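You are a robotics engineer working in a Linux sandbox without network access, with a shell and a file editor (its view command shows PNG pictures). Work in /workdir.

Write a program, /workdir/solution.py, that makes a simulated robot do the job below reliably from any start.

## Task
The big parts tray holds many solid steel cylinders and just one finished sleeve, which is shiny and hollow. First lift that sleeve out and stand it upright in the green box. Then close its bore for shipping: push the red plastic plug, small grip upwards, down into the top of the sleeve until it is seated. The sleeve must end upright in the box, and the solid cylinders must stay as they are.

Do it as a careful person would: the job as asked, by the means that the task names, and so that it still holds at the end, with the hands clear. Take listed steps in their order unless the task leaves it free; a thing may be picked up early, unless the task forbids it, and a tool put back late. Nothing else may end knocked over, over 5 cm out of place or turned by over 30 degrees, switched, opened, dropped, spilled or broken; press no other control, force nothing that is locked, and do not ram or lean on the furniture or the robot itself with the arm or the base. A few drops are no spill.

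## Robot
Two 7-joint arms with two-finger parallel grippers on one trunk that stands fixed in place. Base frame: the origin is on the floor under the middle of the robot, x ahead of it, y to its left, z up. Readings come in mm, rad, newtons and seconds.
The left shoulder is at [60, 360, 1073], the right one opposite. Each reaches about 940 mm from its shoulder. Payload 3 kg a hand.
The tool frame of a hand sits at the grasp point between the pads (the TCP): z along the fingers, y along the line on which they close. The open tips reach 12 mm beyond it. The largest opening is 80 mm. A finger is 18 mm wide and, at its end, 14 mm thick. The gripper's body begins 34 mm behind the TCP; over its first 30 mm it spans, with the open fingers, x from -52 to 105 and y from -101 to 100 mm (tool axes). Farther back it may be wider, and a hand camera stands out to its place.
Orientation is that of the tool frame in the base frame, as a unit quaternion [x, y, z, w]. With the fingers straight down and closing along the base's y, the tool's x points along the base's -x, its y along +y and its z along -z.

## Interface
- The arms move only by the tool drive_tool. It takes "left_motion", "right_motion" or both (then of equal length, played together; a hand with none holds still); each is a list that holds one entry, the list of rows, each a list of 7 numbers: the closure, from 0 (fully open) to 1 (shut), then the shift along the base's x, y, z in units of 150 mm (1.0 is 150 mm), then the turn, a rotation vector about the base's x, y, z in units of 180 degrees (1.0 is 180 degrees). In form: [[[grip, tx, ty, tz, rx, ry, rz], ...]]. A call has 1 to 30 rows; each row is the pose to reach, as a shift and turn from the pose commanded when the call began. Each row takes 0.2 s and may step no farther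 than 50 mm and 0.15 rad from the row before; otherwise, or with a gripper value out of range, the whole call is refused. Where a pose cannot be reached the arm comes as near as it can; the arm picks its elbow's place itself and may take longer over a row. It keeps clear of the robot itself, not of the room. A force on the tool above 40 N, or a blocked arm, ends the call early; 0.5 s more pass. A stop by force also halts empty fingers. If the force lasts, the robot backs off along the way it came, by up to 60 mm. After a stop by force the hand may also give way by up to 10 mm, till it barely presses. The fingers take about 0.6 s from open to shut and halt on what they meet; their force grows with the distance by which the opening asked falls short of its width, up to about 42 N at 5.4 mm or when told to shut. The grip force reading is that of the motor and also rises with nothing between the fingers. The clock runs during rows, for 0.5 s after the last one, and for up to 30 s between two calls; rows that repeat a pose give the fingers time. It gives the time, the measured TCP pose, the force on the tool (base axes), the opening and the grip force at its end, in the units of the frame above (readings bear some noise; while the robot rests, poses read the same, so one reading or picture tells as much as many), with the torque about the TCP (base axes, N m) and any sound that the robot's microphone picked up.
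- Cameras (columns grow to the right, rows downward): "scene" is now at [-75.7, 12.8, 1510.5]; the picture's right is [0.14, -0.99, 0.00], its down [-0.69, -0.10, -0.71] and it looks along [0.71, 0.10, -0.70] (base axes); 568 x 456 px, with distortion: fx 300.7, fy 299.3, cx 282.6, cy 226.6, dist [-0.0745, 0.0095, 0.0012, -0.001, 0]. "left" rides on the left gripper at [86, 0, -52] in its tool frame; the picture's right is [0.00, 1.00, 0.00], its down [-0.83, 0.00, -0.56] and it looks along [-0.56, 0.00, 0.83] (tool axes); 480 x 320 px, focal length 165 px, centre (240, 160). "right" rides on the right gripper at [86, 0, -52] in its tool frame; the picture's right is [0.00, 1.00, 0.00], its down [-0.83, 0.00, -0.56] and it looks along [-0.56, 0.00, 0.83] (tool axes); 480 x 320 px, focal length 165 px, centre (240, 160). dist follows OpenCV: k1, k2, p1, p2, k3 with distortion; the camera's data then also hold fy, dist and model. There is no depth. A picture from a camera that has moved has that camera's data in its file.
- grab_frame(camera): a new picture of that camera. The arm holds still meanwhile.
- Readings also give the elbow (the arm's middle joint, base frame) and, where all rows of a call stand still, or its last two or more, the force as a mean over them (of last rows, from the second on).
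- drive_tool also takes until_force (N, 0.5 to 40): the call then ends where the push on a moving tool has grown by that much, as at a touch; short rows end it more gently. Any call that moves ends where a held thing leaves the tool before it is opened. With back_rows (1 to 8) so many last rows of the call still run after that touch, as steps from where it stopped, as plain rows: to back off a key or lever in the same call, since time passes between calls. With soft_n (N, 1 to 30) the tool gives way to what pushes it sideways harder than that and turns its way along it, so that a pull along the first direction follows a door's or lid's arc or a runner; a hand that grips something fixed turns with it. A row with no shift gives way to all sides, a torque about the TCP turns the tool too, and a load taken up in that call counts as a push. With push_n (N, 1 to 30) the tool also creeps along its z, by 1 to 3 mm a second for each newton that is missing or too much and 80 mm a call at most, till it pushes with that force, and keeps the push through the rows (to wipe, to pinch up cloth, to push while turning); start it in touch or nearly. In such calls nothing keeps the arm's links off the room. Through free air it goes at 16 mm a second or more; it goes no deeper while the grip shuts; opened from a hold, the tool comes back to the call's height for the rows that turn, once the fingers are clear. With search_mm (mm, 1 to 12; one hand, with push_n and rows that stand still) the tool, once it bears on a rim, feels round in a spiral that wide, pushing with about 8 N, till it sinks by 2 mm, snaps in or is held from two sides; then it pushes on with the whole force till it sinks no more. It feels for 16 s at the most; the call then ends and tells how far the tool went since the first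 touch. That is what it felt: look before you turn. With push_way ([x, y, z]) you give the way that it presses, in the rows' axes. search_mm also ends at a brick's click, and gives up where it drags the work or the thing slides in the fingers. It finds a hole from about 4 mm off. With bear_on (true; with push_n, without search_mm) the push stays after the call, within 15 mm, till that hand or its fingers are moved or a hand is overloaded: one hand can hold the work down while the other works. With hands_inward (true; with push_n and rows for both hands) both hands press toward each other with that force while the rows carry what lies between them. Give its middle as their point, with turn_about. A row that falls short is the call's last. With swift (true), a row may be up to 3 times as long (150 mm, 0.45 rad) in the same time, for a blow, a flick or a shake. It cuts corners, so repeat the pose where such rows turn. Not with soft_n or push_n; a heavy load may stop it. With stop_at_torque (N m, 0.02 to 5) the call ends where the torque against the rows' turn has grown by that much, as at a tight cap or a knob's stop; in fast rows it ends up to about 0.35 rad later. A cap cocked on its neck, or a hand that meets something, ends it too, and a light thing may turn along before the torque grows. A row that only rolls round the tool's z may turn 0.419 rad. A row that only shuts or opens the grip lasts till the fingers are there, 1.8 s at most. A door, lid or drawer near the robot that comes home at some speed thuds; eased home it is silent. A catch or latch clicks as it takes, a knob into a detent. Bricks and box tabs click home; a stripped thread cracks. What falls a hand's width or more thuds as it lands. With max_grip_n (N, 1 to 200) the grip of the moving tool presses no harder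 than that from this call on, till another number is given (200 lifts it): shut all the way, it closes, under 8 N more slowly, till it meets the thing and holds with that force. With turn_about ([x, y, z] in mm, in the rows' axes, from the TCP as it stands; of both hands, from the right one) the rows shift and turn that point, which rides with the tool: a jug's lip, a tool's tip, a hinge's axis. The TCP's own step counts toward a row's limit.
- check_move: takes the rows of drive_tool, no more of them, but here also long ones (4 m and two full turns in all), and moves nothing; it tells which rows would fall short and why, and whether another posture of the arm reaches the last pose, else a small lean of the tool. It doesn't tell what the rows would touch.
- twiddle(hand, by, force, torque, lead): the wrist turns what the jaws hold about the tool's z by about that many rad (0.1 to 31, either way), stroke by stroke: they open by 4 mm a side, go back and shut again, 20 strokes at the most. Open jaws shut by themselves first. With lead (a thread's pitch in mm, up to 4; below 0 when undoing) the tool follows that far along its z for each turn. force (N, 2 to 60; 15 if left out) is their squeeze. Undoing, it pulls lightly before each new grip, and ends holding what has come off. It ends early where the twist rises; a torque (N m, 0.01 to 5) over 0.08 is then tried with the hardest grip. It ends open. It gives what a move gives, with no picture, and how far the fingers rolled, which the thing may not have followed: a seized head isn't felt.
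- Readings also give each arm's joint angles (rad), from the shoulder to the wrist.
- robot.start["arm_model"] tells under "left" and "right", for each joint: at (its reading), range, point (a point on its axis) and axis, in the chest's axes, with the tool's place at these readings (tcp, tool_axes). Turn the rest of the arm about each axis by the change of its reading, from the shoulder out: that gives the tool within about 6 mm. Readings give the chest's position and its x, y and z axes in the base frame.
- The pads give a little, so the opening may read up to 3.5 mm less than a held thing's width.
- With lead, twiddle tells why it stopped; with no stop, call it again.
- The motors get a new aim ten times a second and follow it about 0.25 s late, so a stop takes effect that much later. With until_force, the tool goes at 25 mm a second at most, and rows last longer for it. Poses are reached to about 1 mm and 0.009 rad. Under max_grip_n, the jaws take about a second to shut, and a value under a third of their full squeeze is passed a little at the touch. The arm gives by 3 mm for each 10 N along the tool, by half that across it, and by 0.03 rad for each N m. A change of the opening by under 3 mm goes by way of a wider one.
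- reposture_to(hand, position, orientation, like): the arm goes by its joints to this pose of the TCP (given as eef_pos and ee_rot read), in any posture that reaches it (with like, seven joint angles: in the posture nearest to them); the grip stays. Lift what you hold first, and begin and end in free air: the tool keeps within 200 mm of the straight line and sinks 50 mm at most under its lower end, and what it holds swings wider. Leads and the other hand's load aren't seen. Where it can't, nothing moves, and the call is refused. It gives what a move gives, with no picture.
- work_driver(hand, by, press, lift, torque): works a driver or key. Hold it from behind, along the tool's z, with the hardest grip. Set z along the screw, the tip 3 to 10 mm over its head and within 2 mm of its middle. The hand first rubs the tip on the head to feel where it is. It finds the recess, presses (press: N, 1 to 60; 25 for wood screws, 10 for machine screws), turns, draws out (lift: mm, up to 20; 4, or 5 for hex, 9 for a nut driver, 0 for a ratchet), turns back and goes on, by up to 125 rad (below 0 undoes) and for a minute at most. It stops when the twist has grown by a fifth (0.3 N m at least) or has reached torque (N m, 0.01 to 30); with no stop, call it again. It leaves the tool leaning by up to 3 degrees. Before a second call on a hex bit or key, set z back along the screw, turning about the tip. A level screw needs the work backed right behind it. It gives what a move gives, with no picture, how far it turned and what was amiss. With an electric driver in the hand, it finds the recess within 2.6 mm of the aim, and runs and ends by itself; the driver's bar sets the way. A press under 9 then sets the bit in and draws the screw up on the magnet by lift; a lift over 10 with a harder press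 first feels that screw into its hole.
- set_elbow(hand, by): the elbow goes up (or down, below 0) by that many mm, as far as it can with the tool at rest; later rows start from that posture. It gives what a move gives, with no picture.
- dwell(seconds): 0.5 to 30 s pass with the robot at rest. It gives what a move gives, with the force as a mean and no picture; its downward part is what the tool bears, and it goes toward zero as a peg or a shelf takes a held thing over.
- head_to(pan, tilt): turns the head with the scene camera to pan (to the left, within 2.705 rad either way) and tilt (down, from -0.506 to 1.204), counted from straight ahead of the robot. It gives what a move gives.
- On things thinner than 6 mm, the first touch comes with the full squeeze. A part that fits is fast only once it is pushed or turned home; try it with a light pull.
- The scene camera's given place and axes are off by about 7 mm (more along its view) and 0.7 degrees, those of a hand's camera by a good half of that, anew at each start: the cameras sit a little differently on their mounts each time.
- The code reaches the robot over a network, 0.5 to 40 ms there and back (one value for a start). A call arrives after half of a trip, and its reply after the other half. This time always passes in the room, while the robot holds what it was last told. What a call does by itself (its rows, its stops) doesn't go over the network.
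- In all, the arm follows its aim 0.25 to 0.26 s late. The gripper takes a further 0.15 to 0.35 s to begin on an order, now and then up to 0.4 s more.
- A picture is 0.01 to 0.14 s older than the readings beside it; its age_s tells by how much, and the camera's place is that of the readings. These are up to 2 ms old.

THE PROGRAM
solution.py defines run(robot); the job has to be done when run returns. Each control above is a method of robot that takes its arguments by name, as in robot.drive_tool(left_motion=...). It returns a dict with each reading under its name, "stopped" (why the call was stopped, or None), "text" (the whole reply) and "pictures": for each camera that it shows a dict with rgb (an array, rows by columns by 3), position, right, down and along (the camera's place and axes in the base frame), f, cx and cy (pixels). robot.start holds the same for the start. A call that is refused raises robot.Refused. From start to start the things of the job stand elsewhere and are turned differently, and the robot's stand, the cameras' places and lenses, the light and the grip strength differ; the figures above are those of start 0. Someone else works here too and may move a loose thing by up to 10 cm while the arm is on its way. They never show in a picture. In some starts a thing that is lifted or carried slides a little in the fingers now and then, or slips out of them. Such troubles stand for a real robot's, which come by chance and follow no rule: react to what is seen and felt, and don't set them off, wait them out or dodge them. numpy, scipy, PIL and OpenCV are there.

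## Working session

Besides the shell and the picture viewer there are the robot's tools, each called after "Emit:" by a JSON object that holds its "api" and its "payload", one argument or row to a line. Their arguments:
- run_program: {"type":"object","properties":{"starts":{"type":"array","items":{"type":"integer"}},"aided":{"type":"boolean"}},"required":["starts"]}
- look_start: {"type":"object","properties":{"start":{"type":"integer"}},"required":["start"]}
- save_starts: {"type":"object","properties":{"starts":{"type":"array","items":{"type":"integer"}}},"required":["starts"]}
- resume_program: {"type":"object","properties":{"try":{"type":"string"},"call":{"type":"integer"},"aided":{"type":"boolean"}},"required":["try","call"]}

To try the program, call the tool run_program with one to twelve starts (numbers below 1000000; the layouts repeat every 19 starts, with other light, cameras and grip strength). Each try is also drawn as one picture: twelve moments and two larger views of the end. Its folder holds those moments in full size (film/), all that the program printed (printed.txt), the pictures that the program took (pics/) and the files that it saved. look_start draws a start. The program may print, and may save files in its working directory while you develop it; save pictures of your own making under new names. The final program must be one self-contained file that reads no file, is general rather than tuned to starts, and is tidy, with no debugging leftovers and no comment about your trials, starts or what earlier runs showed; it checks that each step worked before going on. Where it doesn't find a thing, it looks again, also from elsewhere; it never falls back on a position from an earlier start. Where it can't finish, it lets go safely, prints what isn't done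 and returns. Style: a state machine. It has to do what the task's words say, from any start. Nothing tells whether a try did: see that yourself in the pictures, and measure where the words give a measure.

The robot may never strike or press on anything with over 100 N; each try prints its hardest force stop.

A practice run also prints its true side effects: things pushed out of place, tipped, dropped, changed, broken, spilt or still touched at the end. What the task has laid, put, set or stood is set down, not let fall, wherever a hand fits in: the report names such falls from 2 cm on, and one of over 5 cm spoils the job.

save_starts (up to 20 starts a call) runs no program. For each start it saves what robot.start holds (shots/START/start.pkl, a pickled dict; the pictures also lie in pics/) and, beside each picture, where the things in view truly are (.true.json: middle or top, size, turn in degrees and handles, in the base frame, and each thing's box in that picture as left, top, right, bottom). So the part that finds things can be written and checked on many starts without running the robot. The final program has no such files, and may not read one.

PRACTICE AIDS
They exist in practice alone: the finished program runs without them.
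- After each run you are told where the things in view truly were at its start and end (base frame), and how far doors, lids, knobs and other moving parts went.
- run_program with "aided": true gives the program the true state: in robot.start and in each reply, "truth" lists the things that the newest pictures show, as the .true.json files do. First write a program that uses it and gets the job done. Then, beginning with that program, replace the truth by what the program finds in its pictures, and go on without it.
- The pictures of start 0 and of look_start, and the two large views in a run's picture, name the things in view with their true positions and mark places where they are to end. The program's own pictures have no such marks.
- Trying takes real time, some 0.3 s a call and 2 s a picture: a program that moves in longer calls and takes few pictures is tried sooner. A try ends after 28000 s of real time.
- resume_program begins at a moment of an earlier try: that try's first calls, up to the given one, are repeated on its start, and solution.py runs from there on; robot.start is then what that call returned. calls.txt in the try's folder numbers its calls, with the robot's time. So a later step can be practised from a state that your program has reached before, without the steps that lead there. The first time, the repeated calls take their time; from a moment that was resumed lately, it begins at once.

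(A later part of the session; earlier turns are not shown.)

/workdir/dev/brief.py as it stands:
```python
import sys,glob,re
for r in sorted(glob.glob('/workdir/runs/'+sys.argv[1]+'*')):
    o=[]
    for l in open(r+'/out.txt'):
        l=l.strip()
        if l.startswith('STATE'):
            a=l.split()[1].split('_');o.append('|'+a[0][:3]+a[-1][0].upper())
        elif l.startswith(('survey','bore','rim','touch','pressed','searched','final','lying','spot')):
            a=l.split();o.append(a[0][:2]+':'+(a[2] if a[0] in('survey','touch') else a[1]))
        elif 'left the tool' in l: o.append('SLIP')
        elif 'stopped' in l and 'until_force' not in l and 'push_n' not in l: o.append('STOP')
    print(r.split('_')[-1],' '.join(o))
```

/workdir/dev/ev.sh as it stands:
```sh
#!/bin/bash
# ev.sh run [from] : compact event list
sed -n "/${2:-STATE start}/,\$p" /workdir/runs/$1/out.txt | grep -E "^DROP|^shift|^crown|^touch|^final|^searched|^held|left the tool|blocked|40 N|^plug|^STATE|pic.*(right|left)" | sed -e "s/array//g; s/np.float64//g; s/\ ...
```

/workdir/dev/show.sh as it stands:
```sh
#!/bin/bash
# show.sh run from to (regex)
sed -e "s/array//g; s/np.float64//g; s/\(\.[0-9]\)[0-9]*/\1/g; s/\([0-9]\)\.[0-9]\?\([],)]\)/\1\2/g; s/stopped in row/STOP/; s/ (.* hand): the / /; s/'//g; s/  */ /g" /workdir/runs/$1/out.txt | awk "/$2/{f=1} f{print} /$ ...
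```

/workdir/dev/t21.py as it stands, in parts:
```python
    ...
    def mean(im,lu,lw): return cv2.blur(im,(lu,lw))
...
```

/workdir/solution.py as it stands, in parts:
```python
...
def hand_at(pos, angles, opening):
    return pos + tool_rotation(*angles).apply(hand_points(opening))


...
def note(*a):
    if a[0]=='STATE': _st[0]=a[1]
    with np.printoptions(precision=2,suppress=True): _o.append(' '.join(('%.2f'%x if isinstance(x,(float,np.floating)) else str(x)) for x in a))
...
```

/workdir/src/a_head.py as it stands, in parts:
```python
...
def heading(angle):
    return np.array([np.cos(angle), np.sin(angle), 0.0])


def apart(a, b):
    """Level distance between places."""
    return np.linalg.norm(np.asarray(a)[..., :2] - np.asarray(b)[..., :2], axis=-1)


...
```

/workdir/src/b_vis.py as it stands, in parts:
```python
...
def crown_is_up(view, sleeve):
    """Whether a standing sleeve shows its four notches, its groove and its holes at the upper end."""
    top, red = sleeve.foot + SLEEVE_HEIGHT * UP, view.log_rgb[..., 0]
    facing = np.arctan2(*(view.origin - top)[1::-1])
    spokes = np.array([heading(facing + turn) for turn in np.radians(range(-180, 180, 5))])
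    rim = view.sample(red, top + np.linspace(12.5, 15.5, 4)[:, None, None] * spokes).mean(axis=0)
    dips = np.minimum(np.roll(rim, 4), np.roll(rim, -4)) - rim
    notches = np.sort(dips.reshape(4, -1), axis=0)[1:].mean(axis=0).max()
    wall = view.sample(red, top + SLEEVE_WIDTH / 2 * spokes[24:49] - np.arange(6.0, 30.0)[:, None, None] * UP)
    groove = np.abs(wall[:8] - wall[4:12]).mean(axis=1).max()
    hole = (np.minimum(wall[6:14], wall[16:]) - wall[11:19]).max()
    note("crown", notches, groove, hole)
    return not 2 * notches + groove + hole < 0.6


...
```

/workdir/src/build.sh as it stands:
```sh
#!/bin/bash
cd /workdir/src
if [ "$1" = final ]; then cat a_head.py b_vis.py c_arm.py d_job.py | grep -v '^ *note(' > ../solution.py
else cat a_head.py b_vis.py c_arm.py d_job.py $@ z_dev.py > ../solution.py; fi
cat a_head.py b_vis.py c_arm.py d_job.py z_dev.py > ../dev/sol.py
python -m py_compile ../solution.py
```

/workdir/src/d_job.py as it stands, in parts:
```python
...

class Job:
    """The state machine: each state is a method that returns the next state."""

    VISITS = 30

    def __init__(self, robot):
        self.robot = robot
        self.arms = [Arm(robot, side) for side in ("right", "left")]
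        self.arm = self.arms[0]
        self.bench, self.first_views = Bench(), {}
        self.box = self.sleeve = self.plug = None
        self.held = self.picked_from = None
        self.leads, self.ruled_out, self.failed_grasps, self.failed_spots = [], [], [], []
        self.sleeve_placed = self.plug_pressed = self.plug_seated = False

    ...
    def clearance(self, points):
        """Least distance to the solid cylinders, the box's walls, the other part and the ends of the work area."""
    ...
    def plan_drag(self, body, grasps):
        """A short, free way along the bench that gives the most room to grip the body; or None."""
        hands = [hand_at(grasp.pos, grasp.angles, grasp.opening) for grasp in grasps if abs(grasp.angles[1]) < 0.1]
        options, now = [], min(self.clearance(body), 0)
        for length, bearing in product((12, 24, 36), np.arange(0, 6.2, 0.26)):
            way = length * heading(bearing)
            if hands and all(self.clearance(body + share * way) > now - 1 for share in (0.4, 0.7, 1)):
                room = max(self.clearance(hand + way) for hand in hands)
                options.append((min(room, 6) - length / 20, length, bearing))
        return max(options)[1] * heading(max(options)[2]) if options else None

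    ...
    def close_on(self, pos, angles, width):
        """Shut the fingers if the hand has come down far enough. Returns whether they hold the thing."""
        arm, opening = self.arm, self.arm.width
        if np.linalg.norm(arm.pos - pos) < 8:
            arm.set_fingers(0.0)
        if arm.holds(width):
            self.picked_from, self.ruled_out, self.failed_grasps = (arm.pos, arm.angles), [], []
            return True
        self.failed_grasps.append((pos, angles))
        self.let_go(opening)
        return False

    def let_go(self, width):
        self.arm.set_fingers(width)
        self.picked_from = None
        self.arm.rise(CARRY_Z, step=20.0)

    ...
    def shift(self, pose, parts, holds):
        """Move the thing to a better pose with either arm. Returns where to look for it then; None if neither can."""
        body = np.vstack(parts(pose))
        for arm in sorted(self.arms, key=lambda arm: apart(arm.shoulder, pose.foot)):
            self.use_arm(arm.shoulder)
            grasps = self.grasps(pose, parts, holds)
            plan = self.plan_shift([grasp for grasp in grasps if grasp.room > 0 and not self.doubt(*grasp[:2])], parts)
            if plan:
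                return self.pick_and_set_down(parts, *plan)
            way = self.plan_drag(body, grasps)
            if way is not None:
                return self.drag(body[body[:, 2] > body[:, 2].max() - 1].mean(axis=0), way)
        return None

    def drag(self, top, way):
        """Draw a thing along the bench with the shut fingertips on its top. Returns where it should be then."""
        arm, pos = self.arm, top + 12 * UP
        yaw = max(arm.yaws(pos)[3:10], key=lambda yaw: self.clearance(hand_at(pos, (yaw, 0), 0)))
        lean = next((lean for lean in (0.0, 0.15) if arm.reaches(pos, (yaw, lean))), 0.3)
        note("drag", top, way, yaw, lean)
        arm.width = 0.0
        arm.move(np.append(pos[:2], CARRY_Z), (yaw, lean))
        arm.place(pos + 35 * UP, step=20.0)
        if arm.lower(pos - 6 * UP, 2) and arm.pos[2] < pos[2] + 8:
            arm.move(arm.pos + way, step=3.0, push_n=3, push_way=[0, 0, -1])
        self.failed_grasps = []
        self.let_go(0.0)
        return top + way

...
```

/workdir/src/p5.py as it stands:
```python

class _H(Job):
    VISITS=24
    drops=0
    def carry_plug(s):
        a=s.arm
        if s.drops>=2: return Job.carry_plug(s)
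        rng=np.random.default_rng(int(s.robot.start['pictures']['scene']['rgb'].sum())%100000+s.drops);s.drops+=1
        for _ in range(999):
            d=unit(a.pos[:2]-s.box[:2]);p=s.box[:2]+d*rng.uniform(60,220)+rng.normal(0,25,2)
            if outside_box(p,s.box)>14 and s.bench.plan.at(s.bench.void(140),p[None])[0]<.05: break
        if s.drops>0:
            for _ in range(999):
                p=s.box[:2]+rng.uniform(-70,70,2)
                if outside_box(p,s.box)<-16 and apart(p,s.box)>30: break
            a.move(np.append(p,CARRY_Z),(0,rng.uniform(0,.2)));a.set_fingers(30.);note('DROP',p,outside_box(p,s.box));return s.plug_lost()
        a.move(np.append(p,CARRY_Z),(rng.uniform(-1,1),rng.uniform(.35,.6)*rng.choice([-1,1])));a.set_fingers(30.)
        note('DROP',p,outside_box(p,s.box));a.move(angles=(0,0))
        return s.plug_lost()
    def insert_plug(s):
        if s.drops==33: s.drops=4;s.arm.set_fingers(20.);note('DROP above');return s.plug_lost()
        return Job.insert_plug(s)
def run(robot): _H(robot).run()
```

Emit:
{"api": "run_program", "payload": {
  "starts": [6,10,13,15,22,24],
  "aided": true
}}

```text
start 6: the program ran to its end; ended at 103 s after 65 calls; force stops 0; side effects: none; picture: runs/026_start6/film.png
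truly, at the start (base frame, mm): turned sleeve middle [742.0, -365.0, 769.0], turned -175.0 degrees; pass box top [497.0, 43.0, 739.0], turned 49.0 degrees; bore plug middle [669.0, 349.0, 753.0], turned -71.0 degrees; sleeve bore top [742.0, -365.0, 780.0], turned 101.0 degrees; parts box middle [497.0, 43.0, 762.0], turned 49.0 degrees; steel blank middle [767.0, 169.0, 765.0], turned 123.0 degrees; steel blank middle [767.0, 277.0, 765.0], turned -68.0 degrees; steel blank middle [766.0, 98.0, 765.0], turned 153.0 degrees; steel blank middle [766.0, -11.0, 765.0], turned -166.0 degrees; steel blank middle [874.0, 168.0, 765.0], turned -58.0 degrees; steel blank middle [874.0, 277.0, 765.0], turned -100.0 degrees; steel blank middle [875.0, 99.0, 765.0], turned -33.0 degrees; steel blank middle [767.0, -79.0, 765.0], turned 84.0 degrees; steel blank middle [875.0, -10.0, 765.0], turned 91.0 degrees; steel blank middle [940.0, 169.0, 765.0], turned 119.0 degrees; steel blank middle [940.0, 276.0, 765.0], turned 49.0 degrees
truly, at the end (base frame, mm): turned sleeve middle [498.0, 42.0, 768.0], turned -176.0 degrees; pass box top [497.0, 43.0, 739.0], turned 49.0 degrees; bore plug middle [499.0, 42.0, 797.0], turned -81.0 degrees; sleeve bore top [498.0, 42.0, 779.0], turned 101.0 degrees; steel blank middle [767.0, 277.0, 765.0], turned -68.0 degrees
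truly, parts that move: parts scale tare button slides from 0 (shut) to 2 (open) mm: -0 at the start, -0 to -0 on the way, -0 at the end

start 10: the program ran to its end; ended at 124 s after 81 calls; force stops 0; side effects: none; picture: runs/026_start10/film.png
truly, at the start (base frame, mm): turned sleeve middle [744.0, -174.0, 764.0], turned 146.0 degrees; pass box top [380.0, 81.0, 739.0], turned -171.0 degrees; bore plug middle [538.0, 246.0, 753.0], turned 141.0 degrees; sleeve bore top [744.0, -174.0, 775.0], turned 62.0 degrees; steel blank middle [667.0, 169.0, 765.0], turned 123.0 degrees; steel blank middle [667.0, 277.0, 765.0], turned -68.0 degrees; steel blank middle [666.0, 99.0, 765.0], turned 153.0 degrees; steel blank middle [774.0, 168.0, 765.0], turned -58.0 degrees; steel blank middle [774.0, 277.0, 765.0], turned -100.0 degrees; steel blank middle [775.0, 99.0, 765.0], turned -33.0 degrees; steel blank middle [666.0, -11.0, 765.0], turned -166.0 degrees; parts box middle [380.0, 81.0, 762.0], turned -171.0 degrees; steel blank middle [840.0, 169.0, 765.0], turned 119.0 degrees; steel blank middle [840.0, 276.0, 765.0], turned 49.0 degrees; steel blank middle [841.0, 99.0, 765.0], turned -144.0 degrees; steel blank middle [775.0, -10.0, 765.0], turned 91.0 degrees
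truly, at the end (base frame, mm): turned sleeve middle [381.0, 81.0, 768.0], turned 148.0 degrees; pass box top [380.0, 81.0, 739.0], turned -171.0 degrees; bore plug middle [381.0, 81.0, 797.0], turned 136.0 degrees; sleeve bore top [381.0, 81.0, 779.0], turned 64.0 degrees; steel blank middle [667.0, 277.0, 765.0], turned -68.0 degrees; parts scale middle [735.0, 630.0, 744.0], turned -90.0 degrees; steel blank middle [774.0, 277.0, 765.0], turned -100.0 degrees; steel blank middle [841.0, -367.0, 765.0], turned -89.0 degrees; steel blank middle [841.0, -438.0, 765.0], turned -33.0 degrees
truly, parts that move: parts scale tare button slides from 0 (shut) to 2 (open) mm: -0 at the start, -0 to -0 on the way, -0 at the end

start 13: the program ran to its end; ended at 95 s after 58 calls; force stops 0; side effects: none; picture: runs/026_start13/film.png
truly, at the start (base frame, mm): turned sleeve middle [685.0, -341.0, 764.0], turned -54.0 degrees; pass box top [452.0, 84.0, 739.0], turned -102.0 degrees; bore plug middle [526.0, 267.0, 753.0], turned 62.0 degrees; sleeve bore top [685.0, -341.0, 775.0], turned -137.0 degrees; parts box middle [452.0, 84.0, 762.0], turned -102.0 degrees; steel blank middle [667.0, 169.0, 765.0], turned 123.0 degrees; steel blank middle [666.0, 99.0, 765.0], turned 153.0 degrees; steel blank middle [667.0, 277.0, 765.0], turned -68.0 degrees; steel blank middle [667.0, -79.0, 765.0], turned 84.0 degrees; steel blank middle [666.0, -11.0, 765.0], turned -166.0 degrees; steel blank middle [774.0, 168.0, 765.0], turned -58.0 degrees; steel blank middle [775.0, 99.0, 765.0], turned -33.0 degrees; steel blank middle [774.0, 277.0, 765.0], turned -100.0 degrees; steel blank middle [775.0, -81.0, 765.0], turned 173.0 degrees;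 steel blank middle [841.0, -260.0, 765.0], turned 130.0 degrees; steel blank middle [775.0, -10.0, 765.0], turned 91.0 degrees
truly, at the end (base frame, mm): turned sleeve middle [458.0, 85.0, 768.0], turned -54.0 degrees; pass box top [452.0, 84.0, 739.0], turned -102.0 degrees; bore plug middle [458.0, 85.0, 797.0], turned 63.0 degrees; sleeve bore top [458.0, 85.0, 779.0], turned -137.0 degrees; steel blank middle [667.0, 277.0, 765.0], turned -68.0 degrees; parts scale middle [735.0, 630.0, 744.0], turned -90.0 degrees; steel blank middle [774.0, 277.0, 765.0], turned -100.0 degrees; steel blank middle [841.0, -367.0, 765.0], turned -89.0 degrees; steel blank middle [841.0, -438.0, 765.0], turned -33.0 degrees; steel blank middle [667.0, 169.0, 765.0], turned 123.0 degrees
truly, parts that move: parts scale tare button slides from 0 (shut) to 2 (open) mm: -0 at the start, -0 to -0 on the way, -0 at the end

start 15: the program ran to its end; ended at 171 s after 104 calls; force stops 0; side effects: none; picture: runs/026_start15/film.png
truly, at the start (base frame, mm): turned sleeve middle [749.0, -262.0, 764.0], turned -66.0 degrees; pass box top [485.0, 95.0, 739.0], turned 95.0 degrees; bore plug middle [493.0, 267.0, 753.0], turned -71.0 degrees; sleeve bore top [749.0, -262.0, 775.0], turned -150.0 degrees; steel blank middle [717.0, 169.0, 765.0], turned 123.0 degrees; steel blank middle [717.0, 277.0, 765.0], turned -68.0 degrees; steel blank middle [716.0, 99.0, 765.0], turned 153.0 degrees; parts box middle [485.0, 95.0, 762.0], turned 95.0 degrees; steel blank middle [824.0, 169.0, 765.0], turned -58.0 degrees; steel blank middle [824.0, 278.0, 765.0], turned -100.0 degrees; steel blank middle [825.0, 99.0, 765.0], turned -33.0 degrees;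 steel blank middle [716.0, -10.0, 765.0], turned -166.0 degrees; steel blank middle [890.0, 170.0, 765.0], turned 119.0 degrees; steel blank middle [890.0, 276.0, 765.0], turned 49.0 degrees; steel blank middle [891.0, 99.0, 765.0], turned -144.0 degrees; steel blank middle [825.0, -10.0, 765.0], turned 91.0 degrees
truly, at the end (base frame, mm): turned sleeve middle [490.0, 95.0, 768.0], turned -75.0 degrees; pass box top [485.0, 95.0, 739.0], turned 95.0 degrees; bore plug middle [491.0, 95.0, 797.0], turned -65.0 degrees; sleeve bore top [490.0, 95.0, 779.0], turned -158.0 degrees; steel blank middle [717.0, 277.0, 765.0], turned -68.0 degrees; parts scale middle [785.0, 630.0, 744.0], turned -90.0 degrees
truly, parts that move: parts scale tare button slides from 0 (shut) to 2 (open) mm: -0 at the start, -0 to -0 on the way, -0 at the end

start 22: the program ran to its end; ended at 95 s after 59 calls; force stops 0; side effects: none; picture: runs/026_start22/film.png
truly, at the start (base frame, mm): turned sleeve middle [749.0, -317.0, 764.0], turned 156.0 degrees; pass box top [472.0, 113.0, 739.0], turned -138.0 degrees; bore plug middle [581.0, 289.0, 753.0], turned -2.0 degrees; sleeve bore top [749.0, -317.0, 775.0], turned 72.0 degrees; parts box middle [472.0, 113.0, 762.0], turned -138.0 degrees; steel blank middle [666.0, 149.0, 765.0], turned 153.0 degrees; steel blank middle [667.0, 219.0, 765.0], turned 123.0 degrees; steel blank middle [666.0, 39.0, 765.0], turned -166.0 degrees; steel blank middle [667.0, 327.0, 765.0], turned -68.0 degrees; steel blank middle [667.0, -29.0, 765.0], turned 84.0 degrees; steel blank middle [775.0, 149.0, 765.0], turned -33.0 degrees; steel blank middle [775.0, 218.0, 765.0], turned -58.0 degrees; steel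 blank middle [841.0, -317.0, 765.0], turned -89.0 degrees; steel blank middle [775.0, 40.0, 765.0], turned 91.0 degrees; steel blank middle [842.0, -388.0, 765.0], turned -33.0 degrees; steel blank middle [841.0, -210.0, 765.0], turned 130.0 degrees
truly, at the end (base frame, mm): turned sleeve middle [473.0, 112.0, 768.0], turned 156.0 degrees; pass box top [472.0, 113.0, 739.0], turned -138.0 degrees; bore plug middle [474.0, 112.0, 797.0], turned -4.0 degrees; sleeve bore top [473.0, 112.0, 779.0], turned 72.0 degrees; steel blank middle [667.0, 327.0, 765.0], turned -68.0 degrees; steel blank middle [667.0, 219.0, 765.0], turned 123.0 degrees; steel blank middle [774.0, 327.0, 765.0], turned -100.0 degrees; parts scale middle [735.0, 680.0, 744.0], turned -90.0 degrees; steel blank middle [842.0, -388.0, 765.0], turned -33.0 degrees
truly, parts that move: parts scale tare button slides from 0 (shut) to 2 (open) mm: -0 at the start, -0 to -0 on the way, -0 at the end

start 24: the program ran to its end; ended at 307 s after 177 calls; force stops 0; side effects: none; picture: runs/026_start24/film.png
truly, at the start (base frame, mm): turned sleeve middle [797.0, -208.0, 769.0], turned 170.0 degrees; pass box top [449.0, 260.0, 739.0], turned 108.0 degrees; bore plug middle [596.0, 337.0, 753.0], turned -57.0 degrees; sleeve bore top [797.0, -208.0, 780.0], turned 86.0 degrees; steel blank middle [717.0, -79.0, 765.0], turned 84.0 degrees; steel blank middle [717.0, 277.0, 765.0], turned -68.0 degrees; steel blank middle [717.0, 169.0, 765.0], turned 123.0 degrees; steel blank middle [716.0, 99.0, 765.0], turned 153.0 degrees; steel blank middle [716.0, -11.0, 765.0], turned -166.0 degrees; parts box middle [449.0, 260.0, 762.0], turned 108.0 degrees; steel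 blank middle [825.0, -81.0, 765.0], turned 173.0 degrees; steel blank middle [824.0, 277.0, 765.0], turned -100.0 degrees; steel blank middle [824.0, 168.0, 765.0], turned -58.0 degrees; steel blank middle [892.0, -189.0, 765.0], turned 5.0 degrees; steel blank middle [891.0, -260.0, 765.0], turned 130.0 degrees; steel blank middle [825.0, 99.0, 765.0], turned -33.0 degrees
truly, at the end (base frame, mm): turned sleeve middle [454.0, 260.0, 768.0], turned -165.0 degrees; pass box top [449.0, 260.0, 739.0], turned 108.0 degrees; bore plug middle [453.0, 260.0, 797.0], turned -58.0 degrees; sleeve bore top [454.0, 260.0, 779.0], turned 112.0 degrees; parts box middle [449.0, 260.0, 762.0], turned 108.0 degrees; parts scale tare button middle [699.0, 575.0, 754.0], slid to -0.0 (shut 0.0, open 2.0); steel blank middle [717.0, 277.0, 765.0], turned -68.0 degrees; parts scale middle [785.0, 630.0, 744.0], turned -90.0 degrees
truly, parts that move: parts scale tare button slides from 0 (shut) to 2 (open) mm: -0 at the start, -0 to -0 on the way, -0 at the end
```

```bash
cd /workdir; python dev/brief.py 026; grep -h -E "^beside|^final|^touch|^searched" runs/026*/out.txt | cut -c1-200; cat runs/026*/printed.txt; dev/ev.sh 026_start24
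```

```text
start10 |staS |seaB |seaS su:[0.58] su:[0.58] su:[0.4] su:[0.52] su:[0.49] |appS bo:7.77 ly:-5.94 |graS bo:-9.00 |appS bo:-5.32 ly:-4.05 bo:-3.33 ly:-4.32 |appS |seaS su:[0.54] su:[0.54] su:[0.6] su:[0.53] su:[0.51] |appS bo:8.55 ly:-5.53 |graS bo:5.81 |carS |carS |setD |cheS ri:0.53 |seaP |cheS ri:0.62 |appP |graP |carP ri:-0.03 |aimP ri:0.59 |insP to:18.72 |cheP fi:[381.1 |finF
start13 |staS |seaB |seaS su:[0.2] su:[0.25] su:[0.25] su:[0.9] su:[0.8] |appS bo:7.38 ly:-3.43 |graS bo:7.98 |carS |setD |cheS ri:0.48 |seaP |cheS ri:0.49 |appP |graP |carP ri:0.88 |insP to:-1.69 se:17.01 STOP |cheP fi:[457.89 |finF
start15 |staS |seaB |seaS su:[] su:[] su:[0.47] su:[0.32] su:[0.51] |appS bo:7.04 ly:-4.49 |graS bo:8.48 SLIP |appS bo:-5.85 ly:12.84 bo:-5.91 ly:3.73 |shiS to:True |appS bo:5.94 ly:-3.46 |graS bo:5.76 SLIP |appS bo:3.99 ly:-6.18 |graS bo:5.21 SLIP |appS bo:3.94 ly:-5.03 |graS bo:5.14 |carS |setD |cheS ri:0.58 |seaP |cheS ri:0.65 |appP |graP |carP ri:0.69 |insP to:-1.08 se:16.92 STOP |cheP fi:[491.43 |finF
start22 |staS |seaB |seaS su:[0.23 su:[0.43 su:[0.68 su:[0.93 su:[0.67 |appS bo:11.23 ly:-2.33 |graS bo:8.01 |carS |setD |cheS ri:0.63 |seaP |cheS ri:0.57 |appP |graP |carP ri:0.92 |insP to:17.17 |cheP fi:[473.89 |finF
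start24 |staS |seaB |seaS su:[] su:[] su:[0.47] su:[0.39] su:[0.28] |appS bo:6.28 ly:-3.04 |graS bo:5.58 SLIP |appS bo:8.63 ly:-1.69 bo:11.10 ly:-6.17 |graS bo:6.33 |carS SLIP |appS bo:-3.40 ly:-1.25 bo:-2.33 ly:-0.09 |appS |seaS su:[0.35] su:[0.35] su:[0.4 su:[0.5 su:[0.53] |appS bo:-0.03 ly:5.61 bo:-1.24 ly:5.93 |shiS to:True |appS bo:2.31 ly:-3.38 |graS bo:4.45 |carS SLIP |appS bo:-2.32 ly:6.61 bo:-3.05 ly:4.29 |shiS |appS bo:-0.20 ly:7.44 bo:-2.31 ly:8.55 |shiS to:True |appS bo:-4.99 ly:5.35 bo:-3.25 ly:2.42 |shiS to:True |appS bo:7.63 ly:-5.54 |graS bo:6.29 |carS |setD |cheS ri:0.62 |seaP |cheS ri:0.59 |appP |graP |carP ri:-0.05 |aimP ri:0.56 |insP to:17.33 |cheP fi:[453.21 |finF
start6 |staS |seaB |seaS su:[] su:[] su:[] su:[0.54] su:[0.7] |appS bo:11.57 ly:-7.48 |graS bo:8.81 |carS |setD |cheS ri:0.61 |seaP |cheS ri:0.56 |appP |graP |appP |graP |carP ri:0.87 |insP to:17.11 |cheP fi:[498.91 |finF
beside Pose(foot=array([ 0.09, -0.37, 36.68]), axis=array([ 0.,  0., -1.])) False
touch True 18.72
final [381.1   80.64 779.71]
beside Pose(foot=array([ 0.13,  0.21, 39.71]), axis=array([ 0.01, -0.  , -1.  ])) [-0.32  2.46  0.  ]
touch True -1.69
searched 17.01 clock: 82.2
final [457.89  84.61 779.61]
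touchdown True [ 1.36 -0.48 -1.28]
beside Pose(foot=array([-0.26,  0.16, 35.52]), axis=array([ 0.,  0., -1.])) [0.16 0.72 0.  ]
touch True -1.08
searched 16.92 clock: 157.8
final [491.43  95.42 778.92]
beside Pose(foot=array([ 0.1 , -0.14, 35.77]), axis=array([ 0.,  0., -1.])) [-0.13  0.48  0.  ]
touch True 17.17
final [473.89 112.21 778.24]
touchdown True [0.22 0.07 0.42]
touchdown True [ 0.73  0.45 -0.23]
touchdown True [ 0.69 -1.19  3.02]
beside Pose(foot=array([ 0.  , -0.18, 36.75]), axis=array([-0.,  0., -1.])) False
touch True 17.33
final [453.21 259.75 779.65]
beside Pose(foot=array([ 0.01,  0.12, 40.11]), axis=array([ 0.,  0., -1.])) [0.34 2.8  0.  ]
touch True 17.11
final [498.91  41.61 779.74]

start:
search_box:
search_sleeve: | pic 2 right plug 596 337 753 0 | pic 3 right plug 596 337 753 0 | pic 4 right plug 596 337 753 0 | pic 5 right plug 596 337 753 0 | pic 6 right plug 596 337 753 0
approach_sleeve: | pic 7 right plug 596 337 753 0
grasp_sleeve: | pic 8 right plug 596 337 753 0 |crown 0.4 0.2 1.0 | 30 r 794 -207 860 -0.0 0.0 -0.0  held thing left the tool
approach_sleeve: | pic 9 right plug 596 337 753 0 | pic 10 right plug 596 337 753 0
grasp_sleeve: | pic 11 right plug 596 337 753 0 |crown 0.3 0.2 0.9
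carry_sleeve: | 47 r 751 9.3 860 -0.0 -0.0 -0.0  held thing left the tool
approach_sleeve: | pic 12 left plug 596 337 753 0 | pic 13 left plug 596 337 753 0
approach_sleeve:
search_sleeve: | pic 14 right plug 596 337 753 0 | pic 15 right plug 596 337 753 0 | pic 16 right plug 596 337 753 0 | pic 17 right plug 596 337 753 0 | pic 18 right plug 596 337 753 0
approach_sleeve: | pic 19 right plug 596 337 753 0 | pic 20 right plug 596 337 753 0
shift_sleeve: |shift 759 -122 755 97 30 54 34 to 759 -276 782 102 -59 860 |touchdown True 0.2 0.0 0.4
approach_sleeve: | pic 21 right plug 596 337 753 0
grasp_sleeve: | pic 22 right plug 596 337 753 0 |crown 0.3 0.2 0.7
carry_sleeve: | 144 r 500 222 860 0.0 0.0 0.0  held thing left the tool
approach_sleeve: | pic 23 left plug 596 337 753 0 | pic 24 left plug 596 337 753 0
shift_sleeve: |shift 595 214 764 -104 20 54 34 to 594 148 784 -116 -69 812
approach_sleeve: | pic 25 left plug 596 337 753 0 | pic 26 left plug 596 337 753 0
shift_sleeve: |shift 651 79 755 -32 30 78 58 to 596 93 755 5.2 30 775 |touchdown True 0.7 0.4 -0.2
approach_sleeve: | pic 27 left plug 596 337 753 0 | pic 28 left plug 596 337 753 0
shift_sleeve: |shift 597 112 755 -82 30 54 34 to 599 116 782 -94 -59 806 |touchdown True 0.6 -1.1 3.0
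approach_sleeve: | pic 29 left plug 596 337 753 0
grasp_sleeve: | pic 30 left plug 596 337 753 0 |crown 0.4 0.4 0.8
carry_sleeve: | pic 31 left plug 596 337 753 0
set_sleeve_down:
check_sleeve: | pic 32 left plug 596 337 753 0
search_plug:
check_sleeve: | pic 34 left plug 596 337 753 0
approach_plug: | pic 35 left plug 596 337 753 0 |plug 596 336 735 0. 0. 1.
grasp_plug: | pic 36 left plug 596 337 753 0
carry_plug: | pic 37 left plug 532 302 840 0
aim_plug: | pic 38 left plug 509 258 852 0 |held 0. -0. 36 -0. 0. -1. 0. 0.2 36 -0. 0. -1.
insert_plug: |touch True 17
check_plug: | pic 39 left plug 453 260 797 0 | pic 40 left plug 453 260 797 0 |final 453 259 779
finish:
```

```bash
cd /workdir; dev/show.sh 026_start13 "STATE check_sleeve" "STATE finish" 220 | tail -48; grep -A25 "^searched" runs/026_start15/out.txt | cut -c1-300
```

```text
 70.9 l [527, 265, 858] [0, -0, 0] F [0, 0, 0] op 11.1 
STATE carry_plug
 72.5 l [497, 190, 859] [0, -0, 0] F [0, 1, 0] op 11.1 
 pic 16 left [(eeve, [458, 85, 768], 0), (plug, [496, 191, 838], 1), ( box, [452, 84, 762], 0)]
rim 0.8 [457.8 85]
beside Pose(foot=([ 0, 0, 39]), axis=([ 0, -0. , -1. ])) [-0.3 2.4 0. ]
STATE insert_plug
 74.5 l [458, 83, 845] [0, 0, -0] F [0, -0, -0] op 11.1 
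 75.8 l [459, 83, 838] [0, 0, -0] F [0, 0, -0] op 11.1 {until_force: 4} STOP 4 force on the tool changed by as much as was asked; the commanded pose now lies on the rows line, as far along as the tool got
touch True -1.6
 82.2 l [458, 84, 819] [0, 0, 0] F [0, 1, 1] op 11.1 {push_n: 10, push_way: [0, 0, -1], search_mm: 5} STOP 7 (left hand): it sank and bears again, or is held from two sides; the commanded pose is now the measured one
searched 17.0 clock: 82.2
left_eef_pos: [458, 84, 819]
left_ee_rot: [-0, 1, 0, -0]
left_wrist_force: [0, 1, 1]
left_mean force: [-0, 0, 6]
left_torque: [0, 0, 0]
left_opening: 11.1
left_grip_force: 32.5
left_joint angles: [0, 0, 0, 2, -0, 0, 0]
left_elbow: [209, 275, 1347]
right_eef_pos: [480, -401, 1027]
right_ee_rot: [0, 1, 0, 0]
right_wrist_force: [0, 0, -1]
right_mean force: [0, -0, -0]
right_torque: [0, -0, -0]
right_opening: 80.1
right_grip_force: 0.0
right_joint angles: [-0, -0, -0, 2, -0, 0, -0]
right_elbow: [35, -365, 1399]
left joints allow a turn about the tools z of: [5, -2]
the left tool went since the first touch: [-1, 2, -18]
chest position: [-0, 0, 1073]
chest axes: [[1, 0, 0], [0, 1, 0], [0, 0, 1]]
head pan, tilt: [0, 0]
STOP 7 (left hand): it sank and bears again, or is held from two sides; the commanded pose is now the measured one
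 84.1 l [459, 84, 819] [0, 0, 0] F [-3, 0, 12] op 11.1 {push_n: 12, push_way: [0, 0, -1]} 
 85.2 l [459, 84, 819] [0, 0, 0] F [-0, 1, -0] op 11.1 
 87.1 l [459, 84, 819] [0, 0, 0] F [-0, 0, 0] op 20.3 
 88.5 l [459, 84, 859] [0, 0, 0] F [0, 0, 0] op 20.3 
STATE check_plug
 89.8 l [447, 82, 862] [0, 0, 0] F [0, -0, 0] op 49.9 
 pic 17 left [(eeve, [458, 85, 768], 0), (plug, [458, 85, 797], 0), ( box, [452, 84, 762], 0)]
 91.2 l [513, 84, 872] [-0, -0, 0] F [-1, -0, 0] op 49.9 
 pic 18 left [(eeve, [458, 85, 768], 0), (plug, [458, 85, 797], 0), ( box, [452, 84, 762], 0)]
seatfit 0.1 0.2
final [457.8 84.6 779]
STATE finish
searched 16.92 clock: 157.8
left_eef_pos: [490.1, 95.7, 815.6]
left_ee_rot: [0.0, 1.0, -0.001, -0.001]
left_wrist_force: [-0.8, -0.4, 1.7]
left_mean force: [-0.77, 0.5, 5.58]
left_torque: [-0.02, -0.02, 0.02]
left_opening: 11.0
left_grip_force: 41.8
left_joint angles: [0.363, 0.36, 0.169, 2.372, -0.141, 0.421, 0.651]
left_elbow: [230.8, 279.9, 1340.5]
right_eef_pos: [479.7, -400.1, 1030.7]
right_ee_rot: [-0.001, 1.0, 0.001, 0.002]
right_wrist_force: [-1.2, -0.9, -0.8]
right_mean force: [-0.03, -0.04, -0.11]
right_torque: [0.03, 0.02, -0.01]
right_opening: 79.9
right_grip_force: 0.0
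right_joint angles: [-0.009, -0.335, -0.086, 2.538, -0.033, 0.934, -0.072]
right_elbow: [33.9, -366.4, 1399.7]
left joints allow a turn about the tool's z of: [4.887, -2.269]
the left tool went since the first touch: [-1.9, 0.8, -17.9]
chest position: [-0.0, -0.0, 1072.9]
chest axes: [[1.0, 0.0, 0.0], [0.0, 1.0, 0.0001], [0.0, -0.0001, 1.0]]
head pan, tilt: [-0.042, 0.922]
stopped in row 7 (left hand): it sank and bears again, or is held from two sides; the commanded pose is now the measured one
   159.7 l [490.8, 95.3, 815.4] [0.0, 0.0, 0.0] F [-3.2, 2.0, 11.8] op 11.00 {'push_n': 12, 'push_way': [0, 0, -1]} 
```

```bash
cd /workdir; src/build.sh p5.py
```

```text
(no output)
```

Emit:
{"api": "run_program", "payload": {
  "starts": [2,19,28],
  "aided": true
}}

```text
start 2: the program ran to its end; ended at 344 s after 216 calls; force stops 0; side effects: none; picture: runs/027_start2/film.png
truly, at the start (base frame, mm): turned sleeve middle [647.0, -375.0, 769.0], turned 153.0 degrees; pass box top [502.0, 143.0, 739.0], turned -68.0 degrees; bore plug middle [380.0, 322.0, 753.0], turned 10.0 degrees; sleeve bore top [647.0, -375.0, 780.0], turned 69.0 degrees; steel blank middle [667.0, 169.0, 765.0], turned 123.0 degrees; steel blank middle [667.0, 277.0, 765.0], turned -68.0 degrees; steel blank middle [666.0, 99.0, 765.0], turned 153.0 degrees; steel blank middle [774.0, 168.0, 765.0], turned -58.0 degrees; steel blank middle [774.0, 277.0, 765.0], turned -100.0 degrees; steel blank middle [775.0, 99.0, 765.0], turned -33.0 degrees; parts box middle [502.0, 143.0, 762.0], turned -68.0 degrees; steel blank middle [840.0, 169.0, 765.0], turned 119.0 degrees; steel blank middle [840.0, 276.0, 765.0], turned 49.0 degrees; steel blank middle [841.0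, 99.0, 765.0], turned -144.0 degrees; steel blank middle [666.0, -11.0, 765.0], turned -166.0 degrees; steel blank middle [775.0, -10.0, 765.0], turned 91.0 degrees
truly, at the end (base frame, mm): turned sleeve middle [496.0, 145.0, 768.0], turned 146.0 degrees; pass box top [502.0, 143.0, 739.0], turned -68.0 degrees; bore plug middle [495.0, 145.0, 797.0], turned -95.0 degrees; sleeve bore top [496.0, 145.0, 779.0], turned 63.0 degrees; steel blank middle [667.0, 277.0, 765.0], turned -68.0 degrees; parts scale middle [735.0, 630.0, 744.0], turned -90.0 degrees; parts box middle [502.0, 143.0, 762.0], turned -68.0 degrees; steel blank middle [774.0, 277.0, 765.0], turned -100.0 degrees; steel blank middle [667.0, 169.0, 765.0], turned 123.0 degrees
truly, parts that move: parts scale tare button slides from 0 (shut) to 2 (open) mm: -0 at the start, -0 to -0 on the way, -0 at the end

start 19: the program ran to its end; ended at 461 s after 272 calls; force stops 0; side effects: none; picture: runs/027_start19/film.png
truly, at the start (base frame, mm): turned sleeve middle [690.0, -233.0, 769.0], turned -88.0 degrees; pass box top [529.0, 46.0, 739.0], turned 106.0 degrees; bore plug middle [351.0, 190.0, 753.0], turned 3.0 degrees; sleeve bore top [690.0, -233.0, 780.0], turned -172.0 degrees; steel blank middle [667.0, 169.0, 765.0], turned 123.0 degrees; steel blank middle [666.0, 99.0, 765.0], turned 153.0 degrees; parts box middle [529.0, 46.0, 762.0], turned 106.0 degrees; steel blank middle [667.0, 277.0, 765.0], turned -68.0 degrees; steel blank middle [666.0, -10.0, 765.0], turned -166.0 degrees; steel blank middle [774.0, 169.0, 765.0], turned -58.0 degrees; steel blank middle [775.0, 99.0, 765.0], turned -33.0 degrees; steel blank middle [774.0, 278.0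, 765.0], turned -100.0 degrees; steel blank middle [667.0, -79.0, 765.0], turned 84.0 degrees; steel blank middle [775.0, -10.0, 765.0], turned 91.0 degrees; steel blank middle [840.0, 170.0, 765.0], turned 119.0 degrees; steel blank middle [841.0, 99.0, 765.0], turned -144.0 degrees
truly, at the end (base frame, mm): turned sleeve middle [534.0, 45.0, 768.0], turned -83.0 degrees; pass box top [529.0, 46.0, 739.0], turned 106.0 degrees; bore plug middle [534.0, 46.0, 797.0], turned 67.0 degrees; sleeve bore top [534.0, 45.0, 779.0], turned -166.0 degrees; steel blank middle [667.0, 277.0, 765.0], turned -68.0 degrees; parts scale middle [735.0, 630.0, 744.0], turned -90.0 degrees; steel blank middle [774.0, 278.0, 765.0], turned -100.0 degrees; steel blank middle [841.0, -367.0, 765.0], turned -89.0 degrees; steel blank middle [667.0, 169.0, 765.0], turned 123.0 degrees; steel blank middle [842.0, -437.0, 765.0], turned -33.0 degrees
truly, parts that move: parts scale tare button slides from 0 (shut) to 2 (open) mm: -0 at the start, -0 to -0 on the way, -0 at the end

start 28: the program ran to its end; ended at 575 s after 274 calls; force stops 0; side effects: none; picture: runs/027_start28/film.png
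truly, at the start (base frame, mm): turned sleeve middle [680.0, -146.0, 764.0], turned 131.0 degrees; pass box top [512.0, 91.0, 739.0], turned -123.0 degrees; bore plug middle [421.0, 215.0, 753.0], turned -164.0 degrees; sleeve bore top [680.0, -146.0, 775.0], turned 47.0 degrees; steel blank middle [667.0, -79.0, 765.0], turned 84.0 degrees; steel blank middle [667.0, 277.0, 765.0], turned -68.0 degrees; steel blank middle [841.0, -260.0, 765.0], turned 130.0 degrees; steel blank middle [667.0, 169.0, 765.0], turned 123.0 degrees; steel blank middle [842.0, -189.0, 765.0], turned 5.0 degrees; steel blank middle [775.0, -81.0, 765.0], turned 173.0 degrees; steel blank middle [774.0, 277.0, 765.0], turned -100.0 degrees; steel blank middle [841.0, -367.0, 765.0], turned -89.0 degrees; steel blank middle [774.0, 168.0, 765.0], turned -58.0 degrees; steel blank middle [666.0, 99.0, 765.0], turned 153.0 degrees; steel blank middle [666.0, -11.0, 765.0], turned -166.0 degrees; steel blank middle [841.0, -80.0, 765.0], turned -32.0 degrees
truly, at the end (base frame, mm): turned sleeve middle [517.0, 92.0, 768.0], turned 111.0 degrees; pass box top [512.0, 91.0, 739.0], turned -123.0 degrees; bore plug middle [477.0, 76.0, 753.0], turned -133.0 degrees; sleeve bore top [517.0, 92.0, 779.0], turned 27.0 degrees; steel blank middle [667.0, 277.0, 765.0], turned -68.0 degrees; parts scale middle [735.0, 630.0, 744.0], turned -90.0 degrees; steel blank middle [774.0, 277.0, 765.0], turned -100.0 degrees; steel blank middle [667.0, 169.0, 765.0], turned 123.0 degrees; steel blank middle [841.0, -367.0, 765.0], turned -89.0 degrees; steel blank middle [841.0, -438.0, 765.0], turned -33.0 degrees
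truly, parts that move: parts scale tare button slides from 0 (shut) to 2 (open) mm: -0 at the start, -0 to -0 on the way, -0 at the end
Stopping: the step approach_plug keeps failing.
Not done: the plug is not seated in the sleeve.
```

```bash
cd /workdir; python dev/brief.py 027 | cut -c1-2500; cat dev/ev2.py; python dev/ev2.py 027_start28 plug 60 | cut -c1-200
```

```text
start19 |staS |seaB |seaS su:[] su:[0.23] su:[0.48] su:[0.59] su:[0.62] |appS bo:11.13 ly:-3.43 |graS bo:5.02 |carS |setD |cheS ri:0.65 |seaP |cheS ri:0.71 |appP |graP |appP |graP |carP |cheP fi:None |cheS ri:0.65 |appP ri:0.70 ri:0.50 |shiP |appP ri:0.50 |shiP |appP ri:0.47 |shiP |appP ri:0.51 |shiP |appP ri:0.56 |shiP |appP ri:0.48 |shiP |appP ri:0.54 |shiP to:True |appP |shiP to:True |appP |graP |carP |cheP fi:None |cheS ri:0.73 |appP ri:0.60 ri:0.64 |shiP |appP ri:0.81 ri:0.66 |shiP |appP ri:0.68 ri:0.57 |shiP |appP ri:0.55 |shiP |appP ri:0.52 |shiP |appP ri:0.60 |shiP to:True |appP |shiP to:True |appP |graP |carP ri:0.56 |insP to:17.54 |cheP fi:[533.96 |finF
start2 |staS |seaB |seaS su:[0.45] su:[0.45] su:[0.45] su:[0.91] su:[0.97] |appS bo:14.94 ly:-5.83 |graS bo:5.75 |carS |setD |cheS ri:0.59 |seaP |cheS ri:0.70 |appP |graP |appP |graP |carP |cheP fi:None |cheS ri:0.69 |appP ri:0.55 |shiP |appP ri:0.70 ri:-0.02 |shiP |appP ri:0.66 |shiP |appP ri:0.64 |shiP |appP ri:-0.02 |shiP to:True |appP |shiP to:True |appP |graP |carP |cheP fi:None |cheS ri:0.52 |appP ri:0.65 ri:-0.00 |shiP |appP ri:0.66 |shiP |appP ri:0.63 |shiP |appP ri:0.71 |shiP to:True |appP |graP |carP ri:-0.04 |aimP ri:0.60 |insP to:18.30 |cheP fi:[494.63 |finF
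start28 |staS |seaB |seaS su:[] su:[0.62] su:[0.82] su:[0.47] su:[0.52] |appS bo:9.73 ly:-2.76 |graS bo:-9.00 |appS bo:6.91 ly:-2.55 bo:13.22 ly:-1.98 |graS bo:7.46 |carS |setD |cheS ri:0.61 |seaP |cheS ri:0.64 |appP |graP |carP |cheP fi:None |cheS ri:0.65 |appP ri:0.80 ri:0.80 |shiP |appP ri:0.81 |shiP |appP ri:0.73 ri:0.76 |shiP |appP ri:0.79 |shiP |appP ri:0.77 |shiP |appP ri:0.69 |shiP |appP ri:0.76 |shiP |appP ri:0.69 |shiP |appP ri:0.78 |shiP |appP ri:0.67 |shiP |appP ri:0.86 ri:0.87 |shiP |appP ri:0.76 |shiP |appP ri:0.80 |shiP |appP ri:0.73 |shiP |appP ri:0.78 ri:0.85 |shiP |appP ri:0.65 |shiP |appP ri:0.76 ri:0.87 |shiP |appP ri:0.67 |shiP |appP ri:0.77 |shiP |appP ri:0.88 |shiP |appP ri:0.68 |shiP |appP ri:0.73 |shiP |appP ri:0.74 |shiP |appP
import sys,re,numpy as np
# compact plug/sleeve event list: ev2.py run plug|eeve maxitems
what=sys.argv[2];o=[];last=None;on=False
for l in open('/workdir/runs/'+sys.argv[1]+'/out.txt'):
    n=[round(float(x),1) for x in re.findall(r'-?\d+\.?\d*',l)]
    if l.startswith('DROP'): o.append('\nDROP');on=True
    if 'left the tool' in l: o.append('\nSLIP');on=True
    if not on: continue
    m=re.search(r"\('%s', \[(.*?)\], (\d+)\)"%what,l)
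    if m:
        c=tuple(int(float(x)) for x in m[1].split(','))+(int(m[2]),)
        if last is None or np.abs(np.subtract(c,last)).max()>2: o.append('T%d,%d,%d/%d'%c);last=c
    if l.startswith('drag'): o.append('drag(%d,%d,%d by %d,%d)'%tuple(n[:5]))
    if l.startswith('shift'): o.append('shift(%d,%d,%d y%d l%d w%d)'%(*n[:5],n[6]))
    if l.startswith('touchdown'): o.append('down')
    if l.startswith('STATE') and l.split()[1] in('grasp_plug','search_plug','search_sleeve','grasp_sleeve','press_plug_home','insert_plug','finish'): o.append(l.split()[1])
    if l.startswith('plug []'): o.append('none')
    if 'blocked' in l or '40 N' in l: o.append('HIT')
print(' '.join(o[:int(sys.argv[3])]))

DROP T470,50,753/72 drag(468,52,767 by 17,16) T478,57,753/72 drag(477,59,767 by 23,6) T481,67,753/72 drag(479,69,767 by 22,-7) T493,61,753/121 shift(490,60,766 y-132 l-10 w39) T496,58,753/121 drag(488
```

```bash
cd /workdir; python dev/ev2.py 027_start28 plug 70 | fold -w 200; python dev/ev2.py 027_start19 plug 70 | fold -w 200;  python dev/ev2.py 027_start2 plug 70 | fold -w 200
```

```text
DROP T470,50,753/72 drag(468,52,767 by 17,16) T478,57,753/72 drag(477,59,767 by 23,6) T481,67,753/72 drag(479,69,767 by 22,-7) T493,61,753/121 shift(490,60,766 y-132 l-10 w39) T496,58,753/121 drag(488
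,66,770 by -16,17) T487,67,753/72 drag(484,67,767 by 22,-7) T500,62,753/121 drag(491,70,770 by -16,17) T491,70,753/72 drag(488,70,767 by 20,-12) T501,62,753/121 drag(492,69,770 by -16,17) T491,70,753/
72 drag(489,70,767 by 20,-12) T497,51,753/121 drag(485,54,770 by -5,23) T488,66,753/72 drag(486,66,767 by 22,-7) T501,61,753/121 drag(493,70,770 by -16,17) T492,70,753/72 drag(489,70,767 by 20,-12) T5
02,62,753/121 drag(492,69,770 by -16,17) T491,70,753/72 drag(489,71,767 by 20,-12) T501,62,753/121 drag(491,69,770 by -16,17) T491,70,753/72 drag(489,70,767 by 20,-12) T504,65,753/121 drag(496,74,770 
by -17,-16) T485,68,753/72 drag(483,69,767 by -5,23) T479,72,753/72 drag(477,73,767 by 3,11) T479,69,753/72 drag(477,70,767 by 3,11) T480,82,753/72 drag(478,83,767 by -10,-5)

DROP T496,51,753/72 drag(494,51,767 by 0,36) T499,73,753/72 drag(496,73,767 by -3,-11) T496,67,753/72 drag(494,69,767 by 0,-12) drag(494,68,767 by 0,-12) T496,61,753/72 drag(494,62,767 by -5,10) T493,
65,753/72 drag(490,66,767 by 2,-11) T492,60,753/72 shift(506,58,765 y-9 l0 w11) down T482,202,749/72 shift(482,221,753 y-94 l10 w11) down T480,221,753/0 grasp_plug 
DROP T500,37,753/72 drag(499,38,767 by 5,-10) T495,39,753/72 drag(493,40,767 by 24,-26) T493,45,753/72 drag(491,46,767 by 9,34) T498,51,753/72 drag(497,53,767 by 0,36) T506,71,753/72 drag(503,71,767 b
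y -6,-10) T503,68,753/72 shift(503,68,766 y-13 l0 w30) down T481,204,749/72 shift(480,223,753 y-92 l10 w11) down T479,221,753/0 grasp_plug T498,154,842/0 insert_plug T534,46,797/0 finish

DROP T540,114,753/72 drag(541,114,767 by -24,0) T529,134,753/72 drag(530,133,767 by 6,10) T532,132,753/72 drag(532,133,767 by 3,11) T533,136,753/72 shift(531,136,766 y27 l0 w30) shift(530,136,766 y-15
3 l0 w30) down T456,295,749/72 shift(456,277,756 y95 l0 w11) down T419,401,753/0 grasp_plug 
DROP T534,125,753/72 drag(534,127,767 by -3,11) drag(535,127,767 by -3,11) drag(535,127,767 by -3,11) T535,129,753/72 shift(534,129,766 y2 l0 w30) down T421,59,753/0 grasp_plug T433,74,840/0 T553,146,
855/0 insert_plug T495,145,797/0 finish
```

```bash
cd /workdir; python - <<'E'
import re
p='src/d_job.py';s=open(p).read()
s=s.replace('''        """A short, free way along the bench that gives the most room to grip the body; or None."""
        hands = [hand_at(grasp.pos, grasp.angles, grasp.opening) for grasp in grasps if abs(grasp.angles[1]) < 0.1]
        options, now = [], min(self.clearance(body), 0)
        for length, bearing in product((12, 24, 36), np.arange(0, 6.2, 0.26)):
            way = length * heading(bearing)
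''','''        """A short, free and untried way along the bench that gives the most room to grip the body; or None."""
        hands = [hand_at(grasp.pos, grasp.angles, grasp.opening) for grasp in grasps if abs(grasp.angles[1]) < 0.1]
        options, now = [], min(self.clearance(body), 0)
        for length, bearing in product((12, 24, 36), np.arange(0, 6.2, 0.26)):
            way = length * heading(bearing)
            if any(apart(top_of(body), start) < 6 and apart(way, tried) < 12 for start, tried in self.drags):
                continue
''')
s=s.replace('''                return self.drag(body[body[:, 2] > body[:, 2].max() - 1].mean(axis=0), way)''','''                return self.drag(top_of(body), way)''')
s=s.replace('''class Job:''','''def top_of(body):
    return body[body[:, 2] > body[:, 2].max() - 1].mean(axis=0)


class Job:''')
s=s.replace('''        self.leads, self.ruled_out, self.failed_grasps, self.failed_spots = [], [], [], []''','''        self.leads, self.ruled_out = [], []
        self.failed_grasps, self.failed_spots, self.drags = [], [], []''')
s=s.replace('''        self.failed_grasps = []
        self.let_go(0.0)''','''        self.drags.append((top, way))
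        self.failed_grasps = []
        self.let_go(0.0)''')
s=s.replace('''            self.picked_from, self.ruled_out, self.failed_grasps = (arm.pos, arm.angles), [], []''','''            self.picked_from = arm.pos, arm.angles
            self.ruled_out, self.failed_grasps, self.drags = [], [], []''')
open(p,'w').write(s)
p='src/b_vis.py';s=open(p).read()
s=s.replace('''    note("crown", notches, groove, hole)
    return not 2 * notches + groove + hole < 0.6''','''    note("crown", notches, groove, hole)
    evidence = 2 * notches + groove + hole
    return np.isnan(evidence) or evidence > 0.6''')
open(p,'w').write(s)
E
src/build.sh final; python -m pyflakes solution.py; awk 'length>120{print FILENAME": "FNR}' solution.py; for c in $(grep -oE '\b[A-Z][A-Z_]{2,}\b' src/a_head.py | sort -u); do n=$(grep -cw $c solution.py); [ $n -lt 2 ] && echo unused $c; done; for f in $(grep -oP 'def \K\w+' solution.py); do n=$(grep -cw $f solution.py); [ $n -lt 2 ] && echo unusedf $f; done; src/build.sh; cp solution.py dev/backup_027.py
```

```text
python3.13: No module named pyflakes
```

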